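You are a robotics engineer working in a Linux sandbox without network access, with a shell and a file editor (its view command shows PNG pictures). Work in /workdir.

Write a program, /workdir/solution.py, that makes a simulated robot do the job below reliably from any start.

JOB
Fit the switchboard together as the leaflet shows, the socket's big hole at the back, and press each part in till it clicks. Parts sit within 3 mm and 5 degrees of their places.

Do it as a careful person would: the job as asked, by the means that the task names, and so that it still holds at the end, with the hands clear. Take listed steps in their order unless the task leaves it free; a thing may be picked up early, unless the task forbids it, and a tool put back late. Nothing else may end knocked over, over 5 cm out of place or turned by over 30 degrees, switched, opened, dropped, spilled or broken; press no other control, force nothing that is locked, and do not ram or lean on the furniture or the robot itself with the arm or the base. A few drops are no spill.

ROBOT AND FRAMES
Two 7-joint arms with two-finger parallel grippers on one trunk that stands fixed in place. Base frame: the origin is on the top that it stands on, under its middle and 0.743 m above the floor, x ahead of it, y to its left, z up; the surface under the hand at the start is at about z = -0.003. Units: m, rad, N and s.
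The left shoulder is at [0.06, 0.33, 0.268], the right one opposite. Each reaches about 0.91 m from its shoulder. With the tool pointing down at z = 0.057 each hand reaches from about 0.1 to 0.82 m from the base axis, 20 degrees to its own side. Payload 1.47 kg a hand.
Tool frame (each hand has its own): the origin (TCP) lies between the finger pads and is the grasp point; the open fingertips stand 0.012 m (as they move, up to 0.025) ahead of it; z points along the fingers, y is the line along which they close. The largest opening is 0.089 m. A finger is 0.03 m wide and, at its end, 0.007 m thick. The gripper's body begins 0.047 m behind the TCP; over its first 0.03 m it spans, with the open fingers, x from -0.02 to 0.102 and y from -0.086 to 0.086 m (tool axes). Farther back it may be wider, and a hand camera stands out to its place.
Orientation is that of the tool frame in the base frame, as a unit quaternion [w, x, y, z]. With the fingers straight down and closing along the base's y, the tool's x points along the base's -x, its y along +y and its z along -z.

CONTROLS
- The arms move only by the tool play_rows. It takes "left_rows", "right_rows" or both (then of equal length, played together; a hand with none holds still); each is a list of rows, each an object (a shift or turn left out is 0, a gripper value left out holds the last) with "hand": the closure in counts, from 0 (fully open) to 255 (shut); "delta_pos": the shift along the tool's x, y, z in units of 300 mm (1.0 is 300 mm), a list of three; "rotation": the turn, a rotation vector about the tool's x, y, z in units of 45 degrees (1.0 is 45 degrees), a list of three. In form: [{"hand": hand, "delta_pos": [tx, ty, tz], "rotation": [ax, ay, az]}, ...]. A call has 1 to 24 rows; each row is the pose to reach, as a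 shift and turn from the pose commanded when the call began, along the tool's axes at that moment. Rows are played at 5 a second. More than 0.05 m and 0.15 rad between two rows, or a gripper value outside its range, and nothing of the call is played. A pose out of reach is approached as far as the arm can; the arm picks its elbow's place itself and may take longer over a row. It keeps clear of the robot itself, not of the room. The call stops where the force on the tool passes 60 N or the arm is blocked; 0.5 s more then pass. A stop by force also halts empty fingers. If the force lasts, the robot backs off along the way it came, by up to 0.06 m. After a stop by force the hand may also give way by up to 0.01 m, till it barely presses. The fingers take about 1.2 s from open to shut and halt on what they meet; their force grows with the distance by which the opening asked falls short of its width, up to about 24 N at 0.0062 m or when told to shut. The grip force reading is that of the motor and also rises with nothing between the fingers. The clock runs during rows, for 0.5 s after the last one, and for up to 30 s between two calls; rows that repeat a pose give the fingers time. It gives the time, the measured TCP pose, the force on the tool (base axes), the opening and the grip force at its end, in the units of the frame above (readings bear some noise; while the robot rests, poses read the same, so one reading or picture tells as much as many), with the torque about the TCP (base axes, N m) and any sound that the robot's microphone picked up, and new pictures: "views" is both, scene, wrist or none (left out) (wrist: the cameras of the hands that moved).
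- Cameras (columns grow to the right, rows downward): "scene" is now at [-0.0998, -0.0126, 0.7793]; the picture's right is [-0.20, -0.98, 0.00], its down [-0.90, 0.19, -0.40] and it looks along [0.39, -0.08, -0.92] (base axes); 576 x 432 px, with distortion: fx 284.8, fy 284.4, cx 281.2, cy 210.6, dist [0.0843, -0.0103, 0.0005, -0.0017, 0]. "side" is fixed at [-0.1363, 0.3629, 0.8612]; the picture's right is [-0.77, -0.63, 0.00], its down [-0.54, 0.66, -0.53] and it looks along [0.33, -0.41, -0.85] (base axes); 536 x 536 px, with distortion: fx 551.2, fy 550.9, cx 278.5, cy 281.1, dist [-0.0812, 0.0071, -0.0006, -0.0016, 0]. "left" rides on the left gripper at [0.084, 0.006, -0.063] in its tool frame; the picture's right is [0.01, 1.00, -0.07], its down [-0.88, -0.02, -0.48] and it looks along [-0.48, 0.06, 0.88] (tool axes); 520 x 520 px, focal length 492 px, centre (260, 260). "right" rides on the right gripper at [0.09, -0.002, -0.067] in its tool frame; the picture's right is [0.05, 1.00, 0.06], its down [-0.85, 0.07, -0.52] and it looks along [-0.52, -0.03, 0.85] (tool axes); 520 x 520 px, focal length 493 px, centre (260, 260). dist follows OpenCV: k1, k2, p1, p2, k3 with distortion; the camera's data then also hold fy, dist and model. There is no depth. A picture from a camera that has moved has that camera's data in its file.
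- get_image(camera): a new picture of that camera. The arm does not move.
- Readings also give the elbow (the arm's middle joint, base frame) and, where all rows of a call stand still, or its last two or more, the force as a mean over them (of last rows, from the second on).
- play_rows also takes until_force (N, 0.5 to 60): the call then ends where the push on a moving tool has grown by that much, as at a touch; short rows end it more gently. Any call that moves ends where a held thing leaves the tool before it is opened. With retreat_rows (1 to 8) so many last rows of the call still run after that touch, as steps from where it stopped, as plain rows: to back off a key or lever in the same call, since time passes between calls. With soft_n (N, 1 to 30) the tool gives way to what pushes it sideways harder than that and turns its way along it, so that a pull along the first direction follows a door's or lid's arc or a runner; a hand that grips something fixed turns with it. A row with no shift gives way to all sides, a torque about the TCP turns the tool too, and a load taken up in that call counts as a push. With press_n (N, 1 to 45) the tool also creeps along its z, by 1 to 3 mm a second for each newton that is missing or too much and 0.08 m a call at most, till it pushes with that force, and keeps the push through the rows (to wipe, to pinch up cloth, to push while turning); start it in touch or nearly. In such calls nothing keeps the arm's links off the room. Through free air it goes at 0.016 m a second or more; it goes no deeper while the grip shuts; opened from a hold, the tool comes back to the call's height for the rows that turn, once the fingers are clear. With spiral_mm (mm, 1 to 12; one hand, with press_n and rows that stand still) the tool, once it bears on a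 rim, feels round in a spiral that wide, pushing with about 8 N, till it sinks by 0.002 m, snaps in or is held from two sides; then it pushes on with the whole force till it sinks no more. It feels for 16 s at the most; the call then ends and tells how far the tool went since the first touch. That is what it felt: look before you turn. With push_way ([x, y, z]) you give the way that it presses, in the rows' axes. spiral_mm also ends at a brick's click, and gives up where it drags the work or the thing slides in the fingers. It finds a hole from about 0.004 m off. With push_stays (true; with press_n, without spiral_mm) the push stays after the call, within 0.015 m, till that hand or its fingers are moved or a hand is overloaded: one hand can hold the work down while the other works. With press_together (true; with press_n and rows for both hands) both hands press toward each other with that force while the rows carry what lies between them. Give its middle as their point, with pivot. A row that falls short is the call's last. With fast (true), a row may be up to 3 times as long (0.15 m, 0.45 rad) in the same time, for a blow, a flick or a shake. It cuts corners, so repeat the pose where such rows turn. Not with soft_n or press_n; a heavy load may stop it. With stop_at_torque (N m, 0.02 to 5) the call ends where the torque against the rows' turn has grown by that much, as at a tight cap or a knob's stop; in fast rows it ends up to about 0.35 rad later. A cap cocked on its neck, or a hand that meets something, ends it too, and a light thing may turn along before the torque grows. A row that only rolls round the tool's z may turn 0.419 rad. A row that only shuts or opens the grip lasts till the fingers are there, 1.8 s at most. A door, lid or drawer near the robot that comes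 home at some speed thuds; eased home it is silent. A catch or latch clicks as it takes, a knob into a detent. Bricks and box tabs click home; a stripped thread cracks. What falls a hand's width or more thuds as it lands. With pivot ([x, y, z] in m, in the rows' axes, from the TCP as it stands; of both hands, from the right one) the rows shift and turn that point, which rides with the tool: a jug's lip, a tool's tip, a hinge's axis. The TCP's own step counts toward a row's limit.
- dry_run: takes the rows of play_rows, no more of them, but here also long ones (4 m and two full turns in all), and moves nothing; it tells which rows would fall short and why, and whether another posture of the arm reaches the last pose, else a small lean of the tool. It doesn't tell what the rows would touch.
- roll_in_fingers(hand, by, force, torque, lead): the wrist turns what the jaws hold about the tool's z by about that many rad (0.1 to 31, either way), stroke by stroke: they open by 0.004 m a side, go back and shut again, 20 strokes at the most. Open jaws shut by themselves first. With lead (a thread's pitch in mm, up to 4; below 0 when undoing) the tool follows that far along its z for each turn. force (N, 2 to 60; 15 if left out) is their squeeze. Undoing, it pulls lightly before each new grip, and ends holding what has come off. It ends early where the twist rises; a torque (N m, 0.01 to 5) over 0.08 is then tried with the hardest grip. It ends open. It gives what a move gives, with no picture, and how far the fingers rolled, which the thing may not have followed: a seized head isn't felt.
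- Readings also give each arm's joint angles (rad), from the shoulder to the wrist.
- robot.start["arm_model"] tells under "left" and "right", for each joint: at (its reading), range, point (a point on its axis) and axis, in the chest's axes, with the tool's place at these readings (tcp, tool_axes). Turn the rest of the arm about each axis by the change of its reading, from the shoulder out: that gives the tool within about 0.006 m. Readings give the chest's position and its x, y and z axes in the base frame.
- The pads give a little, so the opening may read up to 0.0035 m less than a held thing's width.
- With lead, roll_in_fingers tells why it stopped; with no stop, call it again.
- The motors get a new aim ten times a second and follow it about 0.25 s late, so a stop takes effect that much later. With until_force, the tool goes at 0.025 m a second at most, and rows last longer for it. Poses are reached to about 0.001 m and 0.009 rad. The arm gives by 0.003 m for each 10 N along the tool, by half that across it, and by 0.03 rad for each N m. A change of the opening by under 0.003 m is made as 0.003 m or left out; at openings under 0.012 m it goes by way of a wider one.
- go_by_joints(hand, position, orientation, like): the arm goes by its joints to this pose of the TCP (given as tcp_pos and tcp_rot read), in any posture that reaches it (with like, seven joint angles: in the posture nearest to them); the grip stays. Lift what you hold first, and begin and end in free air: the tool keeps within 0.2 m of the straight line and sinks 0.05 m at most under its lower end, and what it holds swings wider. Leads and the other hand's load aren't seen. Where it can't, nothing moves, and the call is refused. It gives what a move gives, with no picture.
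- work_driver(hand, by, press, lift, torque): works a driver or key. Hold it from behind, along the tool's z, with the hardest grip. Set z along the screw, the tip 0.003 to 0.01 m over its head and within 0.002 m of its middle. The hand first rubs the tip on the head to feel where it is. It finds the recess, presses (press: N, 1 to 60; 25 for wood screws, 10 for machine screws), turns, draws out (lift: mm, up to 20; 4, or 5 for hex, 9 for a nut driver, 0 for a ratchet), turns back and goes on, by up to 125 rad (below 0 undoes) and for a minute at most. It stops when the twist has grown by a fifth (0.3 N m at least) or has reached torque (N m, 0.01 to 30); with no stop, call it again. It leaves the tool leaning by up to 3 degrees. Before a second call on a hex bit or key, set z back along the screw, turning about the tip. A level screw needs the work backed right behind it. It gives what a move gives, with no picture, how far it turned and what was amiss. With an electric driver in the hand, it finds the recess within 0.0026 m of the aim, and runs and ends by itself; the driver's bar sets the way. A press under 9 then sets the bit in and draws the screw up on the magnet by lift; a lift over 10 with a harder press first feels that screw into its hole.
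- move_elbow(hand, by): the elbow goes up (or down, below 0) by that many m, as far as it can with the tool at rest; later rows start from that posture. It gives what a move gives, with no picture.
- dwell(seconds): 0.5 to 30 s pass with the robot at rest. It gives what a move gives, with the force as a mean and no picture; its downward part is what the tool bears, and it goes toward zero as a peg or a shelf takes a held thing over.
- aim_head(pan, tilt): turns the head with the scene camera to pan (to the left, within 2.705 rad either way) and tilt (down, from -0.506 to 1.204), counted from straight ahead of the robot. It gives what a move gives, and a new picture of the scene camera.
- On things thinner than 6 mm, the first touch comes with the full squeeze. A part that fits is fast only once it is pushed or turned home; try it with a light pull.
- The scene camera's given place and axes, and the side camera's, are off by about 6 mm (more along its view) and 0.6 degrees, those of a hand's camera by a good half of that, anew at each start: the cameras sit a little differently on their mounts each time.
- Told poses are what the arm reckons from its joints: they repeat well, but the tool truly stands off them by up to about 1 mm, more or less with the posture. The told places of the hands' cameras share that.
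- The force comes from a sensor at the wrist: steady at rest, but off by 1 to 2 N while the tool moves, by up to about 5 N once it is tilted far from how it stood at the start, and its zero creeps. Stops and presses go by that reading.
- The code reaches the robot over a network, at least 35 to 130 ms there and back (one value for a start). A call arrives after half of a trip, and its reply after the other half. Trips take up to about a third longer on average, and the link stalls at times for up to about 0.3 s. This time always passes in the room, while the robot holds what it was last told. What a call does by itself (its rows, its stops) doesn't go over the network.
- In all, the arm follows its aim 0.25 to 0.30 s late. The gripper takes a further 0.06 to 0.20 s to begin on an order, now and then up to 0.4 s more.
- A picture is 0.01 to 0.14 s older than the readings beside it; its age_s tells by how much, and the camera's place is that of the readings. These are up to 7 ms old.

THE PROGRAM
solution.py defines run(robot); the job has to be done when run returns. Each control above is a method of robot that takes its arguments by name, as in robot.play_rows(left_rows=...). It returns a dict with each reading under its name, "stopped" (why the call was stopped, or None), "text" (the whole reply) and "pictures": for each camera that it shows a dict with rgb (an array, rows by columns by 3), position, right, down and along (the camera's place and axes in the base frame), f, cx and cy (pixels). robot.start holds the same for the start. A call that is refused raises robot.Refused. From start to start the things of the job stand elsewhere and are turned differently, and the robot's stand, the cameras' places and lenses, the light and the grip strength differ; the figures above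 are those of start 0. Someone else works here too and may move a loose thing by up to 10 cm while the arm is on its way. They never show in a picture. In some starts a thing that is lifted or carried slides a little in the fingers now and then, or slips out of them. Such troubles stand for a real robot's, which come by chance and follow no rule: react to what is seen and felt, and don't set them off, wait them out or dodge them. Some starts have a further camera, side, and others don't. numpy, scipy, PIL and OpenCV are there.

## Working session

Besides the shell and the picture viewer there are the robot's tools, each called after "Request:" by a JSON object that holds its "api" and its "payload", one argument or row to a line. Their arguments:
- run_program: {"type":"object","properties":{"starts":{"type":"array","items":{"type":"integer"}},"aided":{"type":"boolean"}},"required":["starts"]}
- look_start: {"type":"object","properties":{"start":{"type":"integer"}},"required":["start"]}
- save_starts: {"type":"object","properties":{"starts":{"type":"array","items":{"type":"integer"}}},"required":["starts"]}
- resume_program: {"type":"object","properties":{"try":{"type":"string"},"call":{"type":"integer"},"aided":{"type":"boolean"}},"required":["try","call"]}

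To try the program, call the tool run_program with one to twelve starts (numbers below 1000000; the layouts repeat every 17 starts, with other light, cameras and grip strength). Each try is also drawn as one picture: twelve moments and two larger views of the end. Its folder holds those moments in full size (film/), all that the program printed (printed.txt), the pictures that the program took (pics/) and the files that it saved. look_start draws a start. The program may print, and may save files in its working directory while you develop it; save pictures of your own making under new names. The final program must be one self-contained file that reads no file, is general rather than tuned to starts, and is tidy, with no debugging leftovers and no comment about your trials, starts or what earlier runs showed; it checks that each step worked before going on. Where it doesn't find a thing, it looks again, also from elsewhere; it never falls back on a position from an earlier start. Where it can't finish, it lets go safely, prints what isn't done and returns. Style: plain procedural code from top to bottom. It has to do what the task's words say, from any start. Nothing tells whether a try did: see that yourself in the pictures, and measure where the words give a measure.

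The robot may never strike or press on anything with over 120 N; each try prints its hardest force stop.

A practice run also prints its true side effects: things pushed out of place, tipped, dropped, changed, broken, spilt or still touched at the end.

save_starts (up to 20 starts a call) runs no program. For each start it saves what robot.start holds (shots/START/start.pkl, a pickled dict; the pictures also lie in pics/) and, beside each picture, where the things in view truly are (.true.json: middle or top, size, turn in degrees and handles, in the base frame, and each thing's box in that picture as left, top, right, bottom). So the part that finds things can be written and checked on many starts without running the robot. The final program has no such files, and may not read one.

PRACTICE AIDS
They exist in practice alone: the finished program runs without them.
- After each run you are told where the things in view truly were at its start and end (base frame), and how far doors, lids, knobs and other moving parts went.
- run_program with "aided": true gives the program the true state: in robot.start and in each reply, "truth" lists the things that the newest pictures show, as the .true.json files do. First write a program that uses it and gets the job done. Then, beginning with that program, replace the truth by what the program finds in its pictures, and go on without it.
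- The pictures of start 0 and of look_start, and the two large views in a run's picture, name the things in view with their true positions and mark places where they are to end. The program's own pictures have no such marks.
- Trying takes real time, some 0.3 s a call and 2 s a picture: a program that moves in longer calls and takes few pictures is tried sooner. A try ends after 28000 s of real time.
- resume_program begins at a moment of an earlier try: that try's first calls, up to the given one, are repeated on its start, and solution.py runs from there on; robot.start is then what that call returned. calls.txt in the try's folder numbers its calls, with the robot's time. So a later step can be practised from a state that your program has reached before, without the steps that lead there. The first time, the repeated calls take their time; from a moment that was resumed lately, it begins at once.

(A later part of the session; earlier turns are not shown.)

```bash
cd /workdir && wc -l src/*.py && cat src/l_work.py
```

```text
   72 src/a_head.py
   61 src/b_kin.py
  107 src/c_shapes.py
  176 src/d_body.py
  223 src/e_motion.py
  110 src/f_views.py
  177 src/g_fit.py
  173 src/h_find.py
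   80 src/i_room.py
  325 src/j_survey.py
  121 src/k_plan.py
  321 src/l_work.py
 1946 total
# ---------------------------------------------------------------- handling the parts

LOOKING_GAP = 0.06
WORKING_LEANS = (0, 0.35, -0.35, 0.65, -0.52, 0.9)

# In mm above its seat: where a part meets what it fits into, where it has surely entered, and where it stands safely.
DEPTHS = {"cover": (12, 6.5, 4), "knob": (8.5, 4, 4)} | dict.fromkeys(CAPS, (CAP_FOOT, 16, 9.5))


def in_seat(part):
    return part["pose"] is not None and apart(part["pose"], seat_of(part))[0] < 0.03


def doubt_all():
    for part in others_than(assembly()):
        if not in_seat(part):
            forget(part)


def take_hold(hand, part, grip):
    world["held"][hand] = {"part": part, "grip": grip, "in_hand": inverse(tool_pose(hand)) @ part["pose"]}


def let_go(hand):
    held, world["held"][hand] = world["held"][hand], None
    set_gap(hand, held["grip"]["opening"])
    withdraw(hand, working_poses(tool_pose(hand), in_seat(held["part"]))[0])


def check_hold(hand, view):
    """Measure how the part sits in the fingers; tells whether it is still there."""
    held, tool = world["held"][hand], tool_pose(hand)
    part = held["part"]
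    doubt, axes = (KNOB_IN_HAND, part["pose"][:3, :3]) if part["kind"] == "knob" else (IN_HAND, tool[:3, :3])
    if holds(hand) and (track(view, [part], doubt, axes) or track(view, [part], np.multiply(IN_HAND, 3), axes)):
        held["in_hand"] = inverse(tool) @ part["pose"]
    return holds(hand)


def is_right_way_round(view, part):
    """Whether a close picture bears out which way round the part was thought to be."""
    if part["kind"] == "knob" and shows_wrong_end(view, part):
        part["pose"] = end_for_end(part)
        return False
    turned = dict(part, pose=part["pose"] @ frame(turn=np.pi * Z))
    return len(alike(part["kind"], part["pose"])) > 1 or fit([view], [part], ON_TABLE)[1] > fit([view], [turned], ON_TABLE)[1]


def pick_up(part, move):
    """Take a part from where it rests; tells whether the hand has it."""
    grip, hand = move["grip"], move["grip"]["hand"]
    part["pose"] = move["from"]
    if not work_at(hand, move["posture"], grip["opening"]):
        return False
    view, axes = take_view(hand), world["board"]["pose"][:3, :3]
    if not (track(view, [part], IN_SEAT if in_seat(part) else ON_TABLE, axes) and is_right_way_round(view, part)):
        forget(part)
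        return False
    hover, tool = working_poses(part["pose"] @ grip["tool"], in_seat(part))
    slide(hand, between(hover, tool, 0.15))
    if lower(hand, tool) > 0.004:
        doubt_all()
    else:
        set_gap(hand, grip["width"] - 0.012)
        take_hold(hand, part, grip)
    return withdraw(hand, hover) and holds(hand)


def carry_over(hand, targets, seated):
    """Bring the held part over one of the poses and tell which; None if that fails."""
    held = world["held"][hand]
    options = [(hand, working_poses(target @ inverse(held["in_hand"]), seated)) for target in targets]
    chosen = approach(options, held["grip"]["opening"], assembly() * seated)
    return chosen[1][1] @ held["in_hand"] if chosen and holds(hand) else None


def set_down(hand, *targets):
    """Put the held part on the table in one of the poses; tells whether it was let go there."""
    held, target = world["held"][hand], carry_over(hand, targets, False)
    if target is None or not check_hold(hand, take_view(hand)):
        return False
    hover, tool = working_poses(shifted(target, -MM * Z) @ inverse(held["in_hand"]), False)
    slide(hand, between(hover, tool, 0.15))
    if lower(hand, tool, 4) > 0.007:
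        withdraw(hand, hover)
        doubt_all()
        return False
    held["part"]["pose"] = target
    let_go(hand)
    return True


def has_slipped(held):
    """Whether the fingertips have strayed from where they were to hold the part."""
    corners = held["grip"]["corners"]
    return np.linalg.norm(carry(inverse(held["grip"]["tool"] @ held["in_hand"]), corners) - corners, axis=1).max() > 0.004


def feel_in(hand, tool, kind):
    """Lower the held part toward its seat, feeling for the way in; tells how far above it the part ends."""
    _, entered, safe = np.multiply(DEPTHS[kind], MM * world["scale"])
    height = lower(hand, tool, step=0.002)
    if safe < height < entered:
        lower(hand, tool, 20, MM)
    elif height > entered and kind not in CAPS:
        slide(hand, world["aim"][hand], still=1, press_n=9, spiral_mm=3, push_way=(-tool[2, :3]).tolist())
    return tool_pose(hand)[2, 3] - tool[2, 3]


def insert(hand, target):
    """Set the held part into its seat; tells whether it was let go there."""
    held, on_board = world["held"][hand], inverse(world["board"]["pose"]) @ target
    part = held["part"]
    rim, entered, _ = np.multiply(DEPTHS[part["kind"]], MM * world["scale"])
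    if carry_over(hand, [target], True) is None:
        return False
    for aside in (0 * X, 0 * X, X, -X):
        view = take_view(hand)
        if not check_hold(hand, view) or has_slipped(held) or not follow_board(view, [part]):
            return False
        tool = world["board"]["pose"] @ frame(1.5 * MM * aside) @ on_board @ inverse(held["in_hand"])
        slide(hand, shifted(tool, (rim + 0.016) * Z), 0.01, still=1)
        if feel_in(hand, tool, part["kind"]) < entered:
            let_go(hand)
            return True
        withdraw(hand, shifted(tool, (rim + 0.02) * Z))
    return False


def put_down_here(hand):
    if holds(hand):
        lower(hand, shifted(tool_pose(hand), (world["table"] - tool_pose(hand)[2, 3]) * Z))
    if world["held"][hand]:
        let_go(hand)


def empty(hand):
    """Put what the hand holds on a free spot of the table."""
    held = world["held"][hand]
    if holds(hand):
        part = held["part"]
        for spot, _ in free_spots(part, seat_of(part)):
            poses = [pose for yaw, tilt in itertools.product(COMPASS, RESTS[part["kind"]])
                     for pose in alike(part["kind"], resting(part["kind"], spot, yaw, tilt))]
            if holds(hand):
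                set_down(hand, *(pose for pose in poses if lean_cost(part, pose, held["grip"], False) < np.inf))
    put_down_here(hand)


def height_in_seat(view, part):
    """How far the picture shows a part to stand above its seat; None if it isn't there."""
    if follow_board(view) and track(view, [part], IN_SEAT, world["board"]["pose"][:3, :3]) and is_over_seat(part):
        return part["pose"][2, 3] - seat_of(part)[2, 3]
    forget(part)
    return None


def on_fingertips(spot, yaw, lean, gap):
    """The tool pose in which the fingertips rest on a spot; leaning, they do so by their lower corners."""
    return tool_down(spot, yaw, lean) @ frame(np.sign(lean) * FINGER_HALF_WIDTH * X - tip_reach(gap) * Z)


def drag(part):
    """Draw a part that can't be gripped where it lies toward open ground, with the fingertips on its top."""
    top, gap = np.r_[foot_of(part)[:2], corners_of(part)[:, 2].max()], pressing_gap(part)
    obstacles = part_boxes([part]) + STAND_BOXES[1:]

    def room_along(way):
        path = np.c_[foot_of(part) + np.outer([0.5, 1], way), np.zeros(2)][:, None]
        from_robot = ball_gaps(path, np.vstack([MAST_BALLS, COLUMN_BALLS])) - 0.03
        return np.min([box_gaps(path, obstacles), room_gaps(path + [0, 0, 0.02, 0]), from_robot], axis=0).sum()

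    ways = sorted((0.05 * frame(turn=yaw * Z)[:3, 0] for yaw in COMPASS), key=room_along, reverse=True)
    touches = [on_fingertips(top, yaw, lean, gap) for yaw in COMPASS for lean in WORKING_LEANS]
    for way in [] if in_seat(part) else ways[:4]:
        options = [(hand, working_poses(touch, False) + [shifted(touch, way)]) for hand in HANDS for touch in touches]
        chosen = approach(options, gap, [part])
        if chosen:
            hand, (hover, touch, _) = chosen
            slide(hand, between(hover, touch, 0.6), still=1)
            lower(hand, shifted(touch, -0.008 * Z), 2, MM)
            slide(hand, shifted(tool_pose(hand), way), 0.005, press_n=3, push_way=(-touch[2, :3]).tolist())
            return withdraw(hand, shifted(hover, way))
    world["barred"].clear()
    return False


def rough_grips(part):
    """Ways to pinch a part however it lies, the deepest and narrowest first: an opening, and tool poses to choose from."""
    pinches, outline = [], outline_of(part)
    for yaw in np.arange(36) * np.pi / 36:
        middle = frame(outline.mean(0), yaw * Z)
        along, across, _ = carry(inverse(middle), outline).T
        low, high = np.percentile(across[np.abs(along) < 0.02], [0, 100])
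        if high - low < FULL_GAP - 0.02:
            pinches.append((high - low, yaw, *carry(middle, (low + high) / 2 * Y)))
    for sink, asides, pinch in itertools.product((0.009, 0.002, -0.005), ([0], [-0.012, 0.012]), sorted(pinches)):
        width, yaw, x, y, z = pinch
        tips = [tool_down([x, y, max(z - sink, world["table"] + 0.003 + FINGER_HALF_WIDTH * abs(lean))], yaw + side, lean)
                for side in (0, np.pi) for lean in WORKING_LEANS[:4]]
        yield width + 0.016, [pose @ frame([aside, 0, -tip_reach(width)]) for pose in tips for aside in asides]


def fish_out(part):
    """Grab a part anyhow and put it down on open ground; tells whether there was a way to try that."""
    raised = foot_of(part)[2] > world["table"] + 0.005
    tries = ((approach([(hand, working_poses(tool, raised)) for hand in HANDS for tool in tools], gap, [part]), gap)
             for gap, tools in rough_grips(part))
    chosen, gap = next((one for one in tries if one[0]), (None, None))
    if not chosen:
        return False
    hand, (hover, tool) = chosen
    lower(hand, tool)
    set_gap(hand, 0)
    take_hold(hand, part, {"width": max(gap_now(hand), 0.012), "opening": gap})
    withdraw(hand, hover)
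    for spot, _ in free_spots(part, seat_of(part)):
        targets = [frame([*spot, world["table"]], yaw * Z) @ shifted(part["pose"], -foot_of(part)) for yaw in COMPASS]
        if not holds(hand) or carry_over(hand, targets, False) is not None:
            break
    put_down_here(hand)
    forget(part)
    return True


def pressing_gap(part):
    return {"knob": 0, "cover": 0.046 * world["scale"]}.get(part["kind"], 0.016)


def pressing_poses(part, lean):
    """The tool poses in which the fingertips rest on the seated part."""
    kind = part["kind"]
    top = CAP_TOP * MM if kind == "dimmer" else SHAPES[kind]["corners"][:, 2].max()
    spot = [0.006 * (PINCHES[kind] is NARROW_PINCHES and not lean), 0, top * world["scale"]]
    yaws = COMPASS if kind in ("knob", "socket") else (0, np.pi)
    return [seat_of(part) @ on_fingertips(spot, yaw, lean, pressing_gap(part)) for yaw in yaws]


def push_in(hand, tool, clicks):
    """Push the fingertips down to a pose, harder and harder till there is a click; tells whether they met anything."""
    idle = push_now(hand)
    height = lower(hand, shifted(tool, -0.003 * Z), 5, 0.002)
    for force in (16, 26, 35, 43, 50, 52):
        if world["clicks"] == clicks and height > -0.006:
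            height = bear_down(hand, tool, idle + force)
    bear_down(hand, tool, idle)
    withdraw(hand, shifted(tool, HOVER * Z))
    return height > -0.006


def press_home(part, clicks):
    """Press a part that stands in its seat; tells whether it has clicked and is seen to be home."""
    tries = (approach([(hand, working_poses(pose)) for hand in HANDS for pose in pressing_poses(part, lean)],
                      LOOKING_GAP, assembly() + [part]) for lean in WORKING_LEANS)
    hand, poses = next(filter(None, tries), (None, None))
    if not hand:
        return False
    on_board = inverse(world["board"]["pose"]) @ poses[1]
    highest = (DEPTHS[part["kind"]][1] + 1) * MM * world["scale"]
    for attempt in range(4):
        height = height_in_seat(take_view(hand), part)
        if height is None or height > highest:
            return False
        if height < 0.0035 and (world["clicks"] > clicks or attempt == 3):
            part.update(fitted=True, pose=seat_of(part))
            return True
        tool, highest = world["board"]["pose"] @ on_board, max(height - 0.002, 0.005)
        set_gap(hand, pressing_gap(part))
        slide(hand, shifted(tool, (height + 0.012) * Z), 0.01, still=1)
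        if not push_in(hand, tool, clicks if height < 0.0035 else world["clicks"]):
            forget(part)
            return False
        set_gap(hand, LOOKING_GAP)
        if world["clicks"] > clicks:
            part["pose"] = seat_of(part)
    return False


def advance(part, clicks):
    """Take the next step toward having a part fitted; tells whether it went as planned."""
    move = next_move(part, seat_of(part))
    if not move:
        return fish_out(part) or drag(part)
    if not pick_up(part, move):
        return False
    if not move["seats"]:
        return set_down(move["grip"]["hand"], move["to"])
    return insert(move["grip"]["hand"], move["to"]) and press_home(part, clicks)


def fit_part(part):
    """Bring a part into its seat, by way of the table where the grip has to change, and press it home."""
    clicks = world["clicks"]
    for _ in range(14):
        if not in_seat(part):
            forget(part)
        find_missing()
        if part["pose"] is None:
            return False
        if not advance(part, clicks):
            for hand in HANDS:
                empty(hand)
            view = find_board()
            if not view:
                return False
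            look_in_seat(view, part)
            if in_seat(part) and any(apart(pose, seat_of(part))[1] < 0.3 for pose in alike(part["kind"], part["pose"])):
                press_home(part, clicks)
        if part.get("fitted"):
            return True
    return False


def run(robot):
    begin(robot)
    if survey():
        all(fit_part(part) for part in world["parts"][1:])
    for hand in HANDS:
        park(hand)
    undone = [part["kind"] for part in world["parts"][1:] if not part.get("fitted")]
    print("Not fitted: " + ", ".join(undone) if undone else "The switchboard is fitted together.")
```

```bash
cd /workdir && cat src/j_survey.py src/i_room.py
```

```text
# ---------------------------------------------------------------- looking about

COMPASS = np.arange(12) * np.pi / 6
LOOK_LEANS = (0.5, 0.15, 0.85, -0.2)

# How far a part may be off: along and about three axes, and in size.
ON_TABLE = [0.004, 0.004, 0.0003, 0, 0, 0.05, 0]
IN_HAND = [0.003, 0.0004, 0.003, 0.01, 0.1, 0.01, 0]
KNOB_IN_HAND = [0.0001, 0.0004, 0.003, 0.01, 0.02, 0, 0]
IN_SEAT = [0.001, 0.001, 0.006, 0.03, 0.08, 0.01, 0]
ASKEW = [0.003, 0.003, 0.003, 0.13, 0.13, 0.13, 0]


def take_view(hand):
    call("dwell", seconds=0.5)
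    return view_of(hand, call("get_image", camera=hand)["pictures"][hand])


def overview():
    """The head's pictures of the whole table, with the arms out of the way."""
    for hand in HANDS:
        park(hand)
    return [view_of("scene", call("aim_head", pan=pan, tilt=1.1)["pictures"]["scene"]) for pan in (-1.2, 1.2, 0)]


def in_plain_sight(target, eye):
    """Whether the line of sight passes clear of the robot's stand and the leaflet."""
    line = np.c_[np.linspace(target, eye, 30), np.linspace(0.02, 0, 30)][None, 2:]
    fixed = np.vstack([MAST_BALLS] + [arm_balls(hand, PARKED)[0][0] for hand in HANDS])
    return (min(ball_gaps(line, fixed), box_gaps(line, STAND_BOXES[:1])) > 0
            and not (world["leaflet"] and covered([world["leaflet"]], line[0, :1, :3], eye)[0]))


def look(target, distance, leans=LOOK_LEANS, hands=HANDS, yaws=COMPASS):
    """A hand camera's picture of a point, from that far if there is room; None if it can't be had."""
    for farther, lean in itertools.product((0, 0.07, 0.16, 0.25), leans):
        options = []
        for hand, yaw in itertools.product(hands, yaws):
            camera = tool_down((0, 0, 0), yaw, lean) @ world["mount"][hand]
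            eye = target - (distance + farther) * camera[:3, 2]
            if in_plain_sight(target, eye):
                options.append((hand, [tool_down(eye - camera[:3, 3], yaw, lean)]))
        chosen = approach(options, FULL_GAP)
        if chosen:
            return take_view(chosen[0])
    return None


def missing():
    return [part for part in world["parts"] if part["pose"] is None]


def forget(part):
    if part["pose"] is not None:
        part.update(last=foot_of(part), top=part["pose"][:3, 2], pose=None)


def track(view, parts, doubt, axes=np.eye(3), others=(), enough=0.55):
    """Follow parts in a new picture; tells whether they are about where they were thought to be."""
    seen, match, others = parts, 0, others_than(parts) + list(others)
    for _ in range(4):
        again, better = fit([view], seen, doubt, others, axes, 4)
        if better < match + 0.01:
            break
        seen, match = again, better
    if match > enough:
        for part, copy in zip(parts, seen):
            part["pose"] = copy["pose"]
    return match > enough


def follow_board(view, held=()):
    """Follow the board with all that it bears; tells whether it has stayed about where it was."""
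    before = world["board"]["pose"]
    return track(view, assembly(), ON_TABLE, np.eye(3), held, 0.5) and apart(before, world["board"]["pose"])[0] < 0.007


def lose_moved(view, parts):
    """Forget the places of the parts that the picture ought to show and doesn't, and tell which they are."""
    gone = [part for part in parts if sight(view, corners_of(part))[1].all() and not track(view, [part], ON_TABLE)]
    for part in gone:
        forget(part)
    return gone


def end_for_end(part):
    return part["pose"] @ frame(2 * part_box(part)[1] * Z, np.pi * Y)


def note_pose(part, pose):
    """Note where a part is seen. Where its outline doesn't show which side is its top, that is taken to be as before."""
    part["pose"] = pose
    if part["kind"] in ("cover", "knob") and pose[:3, 2] @ part.get("top", Z) < 0:
        part["pose"] = end_for_end(part)


def adopt(wanted, sightings):
    """Share out the best sightings among the wanted parts, no two in one place."""
    for part in wanted:
        part["pose"] = None
    for _, seen in sorted(sightings, key=lambda one: -one[0]):
        takers = [part for part in wanted if part["pose"] is None and part["kind"] == seen["kind"]]
        if takers and box_gaps(np.r_[part_box(seen)[0][:3, 3], 0.006][None, None], part_boxes()) > 0:
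            note_pose(takers[0], seen["pose"])


def promise_of(ground, hints):
    """How likely a missing part is to lie at each point of the table."""
    places = [(0.01, 0.3 * X)] + [(0.03, foot_of(part)) for part in others_than([])]
    for part in missing():
        places += hints.get(part["kind"], []) + ([(1, part["last"])] if "last" in part else [])
    spans = np.linalg.norm(ground[:, :, None] - [place for _, place in places], axis=3)
    promise = ((np.exp(-spans / 0.04) + 0.1 * np.exp(-spans / 0.15)) * [weight for weight, _ in places]).max(2)
    if world["board"]["pose"] is not None:
        promise *= np.exp(-(np.linalg.norm(ground - foot_of(world["board"]), axis=2) / 0.35) ** 2)
    for normal, offset in world["walls"]:
        promise[ground[..., :2] @ normal > offset] = 0
    return promise


def chance_left(view, ground):
    """For each point of the table, the chance that a part there has gone unnoticed in the picture."""
    return np.where(ndimage.binary_erosion(sight(view, ground)[1], iterations=2), 0.05, 1)


def search(hints, distance, looks, earlier_views=()):
    """Look the table over, the likeliest places first, till no part is missing."""
    ground, wanted, sightings = ground_points(0.02), missing(), []
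    unseen = np.prod([1.0 - by_the_robot(ground)] + [chance_left(view, ground) for view in earlier_views], axis=0)
    for _ in range(looks):
        if not missing():
            break
        worth = unseen * ndimage.gaussian_filter(unseen * promise_of(ground, hints), 4)
        cell = np.unravel_index(worth.argmax(), worth.shape)
        view = look(ground[cell], distance, LOOK_LEANS if unseen[cell] == 1 else world["random"].permutation(LOOK_LEANS))
        unseen[np.linalg.norm(ground - ground[cell], axis=2) < 0.05] *= 0.3
        if view:
            unseen *= chance_left(view, ground)
            world["views"].append(view)
            wanted += lose_moved(view, others_than(wanted + assembly()))
            for kind in dict.fromkeys(part["kind"] for part in wanted):
                sightings += detect(view, kind)
                sizes = [seen["scale"] for _, seen in sightings if seen["kind"] == "board"]
                if sizes:
                    world["scale"], world["size doubt"] = sizes[0], 0.01
            adopt(wanted, sightings)
    return not missing()


def hints_in(views):
    """For each missing kind, the places where the head's pictures show something like it, each with a weight."""
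    return {kind: [(score ** 4, foot_of({"kind": kind, "pose": pose}))
                   for tilt in RESTS[kind][:2] for score, pose in guesses(views, kind, tilt, 3)]
            for kind in dict.fromkeys(part["kind"] for part in missing())}


def find_missing():
    """Look for the parts whose places are in doubt, first where they were last and then everywhere."""
    before = len(world["views"])
    if not (search({}, 0.3, 4 + len(missing())) or all([find_askew(part) for part in missing()])):
        search(hints_in(overview()), 0.4, 24, world["views"][before:])
    map_room(world["views"][before:])


def best_fit(view, parts, moves):
    """The best fit of the board with what it bears, begun from each of these moves in its own frame."""
    pose = parts[0]["pose"]
    starts = ([dict(part, pose=pose @ move @ inverse(pose) @ part["pose"]) for part in parts] for move in moves)
    return max((fit([view], start, np.multiply(ON_TABLE, 2), tries=1) for start in starts), key=lambda one: one[1])


def find_board():
    """Make sure of the board's place, also if it has been moved, and give the picture that shows it, or None."""
    bay_by_bay = [frame(k * PITCH * MM * X) for k in range(-2, 3)] * 3
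    for view in filter(None, (look(foot_of(world["board"]), distance) for distance in (0.3, 0.4, 0.55))):
        seen, match = best_fit(view, assembly(), bay_by_bay)
        if match < 0.65:
            jumps = [frame([x, y, 0], yaw * Z) for x, y, yaw in world["random"].normal(0, [0.05, 0.05, 0.3], (400, 3))]
            seen, match = best_fit(view, best_fit(view, assembly(), bay_by_bay + jumps)[0], bay_by_bay)
        if match > 0.5:
            for part, copy in zip(assembly(), seen):
                part["pose"] = copy["pose"]
            follow_board(view)
            return view
    return None


def is_over_seat(part):
    off = carry(inverse(seat_of(part)), part["pose"][:3, 3])
    return (off > -0.004).all() and (off < [0.004, 0.004, 0.018]).all()


def look_in_seat(view, part):
    """Note the part as standing in its seat if the picture shows it there, and else as missing."""
    starts = [dict(part, pose=seat_of(part) @ frame(height * MM * Z, yaw * Z))
              for height in (1, 7, 13) for yaw in (0, np.pi)]
    fits = (fit([view], [start], np.multiply(IN_SEAT, 1.5), assembly(), world["board"]["pose"][:3, :3]) for start in starts)
    inside = [(seen, match) for (seen,), match in fits if is_over_seat(seen)]
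    seen, match = max(inside, key=lambda one: one[1], default=(starts[0], 0))
    forget(part)
    stuff, pixels = SHAPES[part["kind"]]["solids"][0]["stuff"], cap_pixels(view, seen)
    if match > 0.62 and len(pixels) and lookup(likeness(view, stuff), pixels).mean() > 0.35:
        part["pose"] = seen["pose"]


def odd_edges(view):
    """The pixels that show an edge which no known thing accounts for."""
    parts, eye = others_than([]), camera_pose(view)[:3, 3]
    image = (np.sqrt(view["shades"]) * 170).clip(0, 255).astype(np.uint8)
    odd = (cv2.Canny(image, 14, 30, L2gradient=True) > 0) & ndimage.binary_erosion(view["robot"] > 8, iterations=5)
    pixels, across = np.argwhere(odd)[:, ::-1], unit(np.dstack(np.gradient(image.mean(2))[::-1])[odd])
    points = np.vstack([outline_of(part) for part in parts])
    tangents = np.vstack([SHAPES[part["kind"]]["tangents"] @ part["pose"][:3, :3].T for part in parts])
    known, ahead = project(view, np.array([points, points + MM * tangents])[:, ~covered(parts, points, eye)])[0]
    on_part = ((cdist(pixels, known) < 4.5) & (np.abs(across @ unit(ahead - known).T) < 0.2)).any(1)
    rays = far_points(view, pixels) - eye
    shares = (world["table"] - eye[2]) / np.minimum(rays[:, 2:], -0.1) * np.linspace(0.5, 1, 20)
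    odd[odd] = ~on_part & (room_gaps(np.insert(eye + shares[..., None] * rays[:, None], 3, 0.005, axis=2)) > 0)
    return odd & (share_of(odd, 7) > 0.09)


def scattered(count, shift, turn):
    """Poses strewn about the identity."""
    poses, random = np.tile(np.eye(4), (count, 1, 1)), world["random"]
    poses[:, :3, :3] = Rotation.from_rotvec(random.normal(0, turn, (count, 3))).as_matrix()
    poses[:, :3, 3] = random.normal(0, shift, (count, 3))
    return poses


def askew_guesses(views, kind, place):
    """Poses near a place, with any tilt, in which a part's edges pass close to the pictures' odd edges."""
    random, shape = world["random"], SHAPES[kind]
    middle, half = part_box({"kind": kind, "pose": np.eye(4)})
    some = random.choice(np.flatnonzero(~shape["faint"]), 100)
    points = np.insert(carry(inverse(middle), shape["points"][some] * world["scale"]), 3, 0, axis=1)
    misses = [ndimage.distance_transform_edt(~odd_edges(view)) for view in views]

    def merit(poses, width):
        total = 0
        for view, miss in zip(views, misses):
            eye = np.einsum("nij,ni->nj", poses[:, :3, :3], camera_pose(view)[:3, 3] - poses[:, :3, 3])
            facing = np.maximum(eye @ shape["first"][some].T, eye @ shape["second"][some].T) > 0
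            off = lookup(miss, project(view, placed(poses, points)[..., :3])[0])
            total += (facing / (1 + (off / width) ** 2)).sum(1) / facing.sum(1)
        return total

    poses = scattered(20000, [0.07, 0.07, 0.015], 2)
    poses[:, :3, 3] += [place[0], place[1], world["table"] + 0.025]
    for width, count in ((16, 3000), (9, 1500), (5, 600), (3, 200), (2, 40)):
        merits = merit(poses, width)
        best = np.argsort(-merits)[:count]
        poses, merits = poses[best], merits[best]
        for _ in range(30):
            trials = poses @ scattered(count, 0.4 * MM * width, 0.4 * MM * width / np.sqrt(half @ half - half ** 2))
            tried = merit(trials, width)
            poses[tried > merits], merits = trials[tried > merits], np.maximum(tried, merits)
    return list(poses)


def fit_askew(views, kind, place):
    """The match and the pose of the best fit of a part that may lie anyhow near a place."""
    others, middle = others_than([]), part_box({"kind": kind, "pose": np.eye(4)})[0]
    quarter_turns = [frame(turn=turn) for turn in Rotation.create_group("O").as_rotvec()]

    def fit_at(centre):
        (seen,), match = fit(views, [{"kind": kind, "pose": centre @ inverse(middle)}], ASKEW, others, centre[:3, :3], 1)
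        outline = outline_of(seen)
        buried = covered(others, outline, outline + MM * Z) | (outline[:, 2] < world["table"] - 0.003)
        return match - buried.mean(), seen["pose"] @ middle

    found, hints = [], []
    for _ in range(5):
        found = sorted(found + [fit_at(centre) for centre in hints + askew_guesses(views, kind, place)],
                       key=lambda one: -one[0])[:10]
        hints = [centre for _, centre in found] + [found[0][1] @ turn for turn in quarter_turns]
        if found[0][0] > 0.85:
            break
    return found[0][0], found[0][1] @ inverse(middle)


def find_askew(part):
    """Look from all round for a part that may have come to rest on or against something; tells whether it is found."""
    for place in [part["last"]] + [foot_of(other) for other in others_than([]) if other["kind"] in ("board", "cover")]:
        looks = [look(place, 0.3, (0, -0.25, 0.2), HANDS, yaws) for yaws in np.split(COMPASS, 4)] + [look(place, 0.3)]
        views = list(filter(None, looks))
        match, pose = fit_askew(views, part["kind"], place) if views else (0, None)
        if match > 0.68:
            note_pose(part, pose)
            return True
    return False


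def true_up():
    """Calibrate on close pictures of the parts, from several sides with each hand."""
    views = list(world["views"])
    for hand in sorted(HANDS, key=lambda hand: -np.abs(posture_now(hand) - PARKED).max()):
        for yaws, leans in zip(np.split(COMPASS, 3), [(0, 0.25, 0.6), (0.9, 0.6, 0.1), (0, 0.25, 0.6)]):
            looks = (look(part_box(part)[0][:3, 3], 0.22, leans, [hand], yaws) for part in world["parts"])
            views += itertools.islice(filter(None, looks), 1)
    calibrate(views)


def survey():
    """Find the parts and what stands round them; tells whether all were found."""
    world["board"] = {"kind": "board", "pose": None}
    world["parts"] = [world["board"]] + [{"kind": kind, "pose": None, "seat": seat} for kind, seat in STEPS]
    for hand in HANDS:
        withdraw(hand, shifted(tool_pose(hand), max(0.38 - tool_pose(hand)[2, 3], 0) * Z))
    scenes = overview()
    world["walls"] = find_walls(scenes)
    if not search(hints_in(scenes), 0.45, 16):
        for part in world["parts"]:
            forget(part)
        if not search(hints_in(scenes), 0.3, 30):
            return False
    calibrate(world["views"])
    leaflet = find_leaflet(scenes + world["views"])
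    if leaflet:
        world["views"] += filter(None, [look((foot_of(leaflet) + foot_of(world["board"])) / 2, 0.55)])
        world["leaflet"] = find_leaflet(scenes + world["views"])
    map_room(scenes + world["views"])
    true_up()
    return True


# ---------------------------------------------------------------- mapping what stands about

def find_walls(views):
    """Lines along which a dark crease parts the table from a plain surface, as (normal, offset)."""
    ground = ground_points(ROOM_CELL).reshape(-1, 3)
    votes, looks = np.zeros((2, len(ground)))
    for view in views:
        light = cv2.GaussianBlur(view["tint"][..., 0], (0, 0), 1.2)
        crease = cv2.morphologyEx(light, cv2.MORPH_BLACKHAT, np.ones((15, 15)))
        vote = ramp(crease, 0.07, 0.15) * (share_of(view["bare"], 15) > 0.25) - 0.7 * (view["bare"] & (crease < 0.05))
        pixels, seen = sight(view, ground)
        votes += seen * lookup(np.where(share_of(light < -0.65, 21) > 0.25, -0.12, vote), pixels)
        looks += seen
    ground, votes, walls = ground[:, :2], votes / np.maximum(looks, 1), []
    normals = [np.array([np.cos(angle), np.sin(angle)]) for angle in np.radians(np.arange(360))]
    while len(walls) < 4:
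        lines = np.array([np.bincount((ground @ normal / 0.02).clip(0, 60).astype(int), votes, 61)[8:60]
                          for normal in normals])
        if lines.max() < 27:
            break
        direction, distance = np.unravel_index(lines.argmax(), lines.shape)
        walls.append((normals[direction], 0.02 * (distance + 8)))
        votes[ground @ walls[-1][0] > walls[-1][1] - 0.03] = 0
    return walls


def find_leaflet(views):
    """The wedge near the board that covers the most printed paper and the least bare table in the pictures."""
    random, rays = world["random"], []
    for view in views:
        light, eye = view["tint"][..., 0], camera_pose(view)[:3, 3]
        printed = (share_of(np.abs(cv2.Laplacian(light, -1)) > 0.08, 41) > 0.03) & (share_of(light > -0.1, 41) > 0.4)
        worth = np.where(view["bare"], -2, np.where(printed & (view["tint"][..., 1] > 0.1), 1, -0.1)) * (view["robot"] > 8)
        pixels = random.random((1500, 2)) * light.shape[::-1]
        rays.append(np.c_[far_points(view, pixels), np.tile(eye, (1500, 1)), lookup(worth, pixels)])
    rays = random.permutation(np.vstack(rays))

    def wedge(x, y, yaw, scale):
        return {"kind": "leaflet", "pose": frame([x, y, world["table"]], yaw * Z), "scale": scale}

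    def merit(guess, count):
        some = rays[:count]
        return (some[:, 6] * covered([wedge(*guess)], some[:, :3], some[:, 3:6])).mean() - 0.1 * (guess[3] - 1) ** 2

    offsets = random.uniform(-0.5, 0.5, (3000, 2))
    starts = [np.r_[foot_of(world["board"])[:2] + offset, heading(offset) + random.normal(-np.pi / 2, 0.6), 1]
              for offset in offsets]
    best = max(starts, key=lambda guess: merit(guess, 1500))
    for width in np.geomspace(1, 0.04, 30):
        trials = [best] + list(best + width * random.normal(0, [0.04, 0.04, 0.2, 0.06], (24, 4)))
        best = max(trials, key=lambda guess: merit(guess, int(2000 / width)))
    return wedge(*best) if merit(best, None) > 0.005 else None


def by_the_robot(ground):
    """Which points of the table lie under the robot's feet or its mast, or right beside them."""
    from_feet = box_gaps(np.insert(ground.reshape(-1, 1, 3), 3, 0, axis=2), STAND_BOXES[1:]).reshape(ground.shape[:2])
    return (from_feet < 0.03) | (np.hypot(ground[..., 0] / 1.3, ground[..., 1]) < 0.09)


def map_room(views):
    """Note down to what height the pictures show each place to be free, the parts and the leaflet aside,
    and how far each point of the room is from what may stand there."""
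    ground, levels, heights = ground_points(ROOM_CELL), np.arange(ROOM_CELLS[2]) * ROOM_CELL, world["heights"]
    heights[by_the_robot(ground)] = 0
    for view in views:
        image = view["bare"].astype(np.uint8)
        for part in others_than([]) + [world["leaflet"]] * bool(world["leaflet"]):
            if project(view, corners_of(part))[1].min() > 0.02:
                paint_hull(image, view, corners_of(part), 1, 5)
        image = cv2.morphologyEx(image, cv2.MORPH_CLOSE, np.ones((7, 7))) & (view["robot"] > 8)
        image = ndimage.binary_erosion(image, iterations=2 if view["camera"] in HANDS else 3)
        for level in levels:
            taken = heights > level
            pixels, seen = sight(view, ground[taken] + level * Z)
            heights[taken] = np.where(seen & lookup(image, pixels), level, heights[taken])
    free = levels >= ndimage.grey_opening(heights, (2, 2))[..., None]
    world["room"] = (ndimage.distance_transform_edt(free) - 0.8) * ROOM_CELL
```

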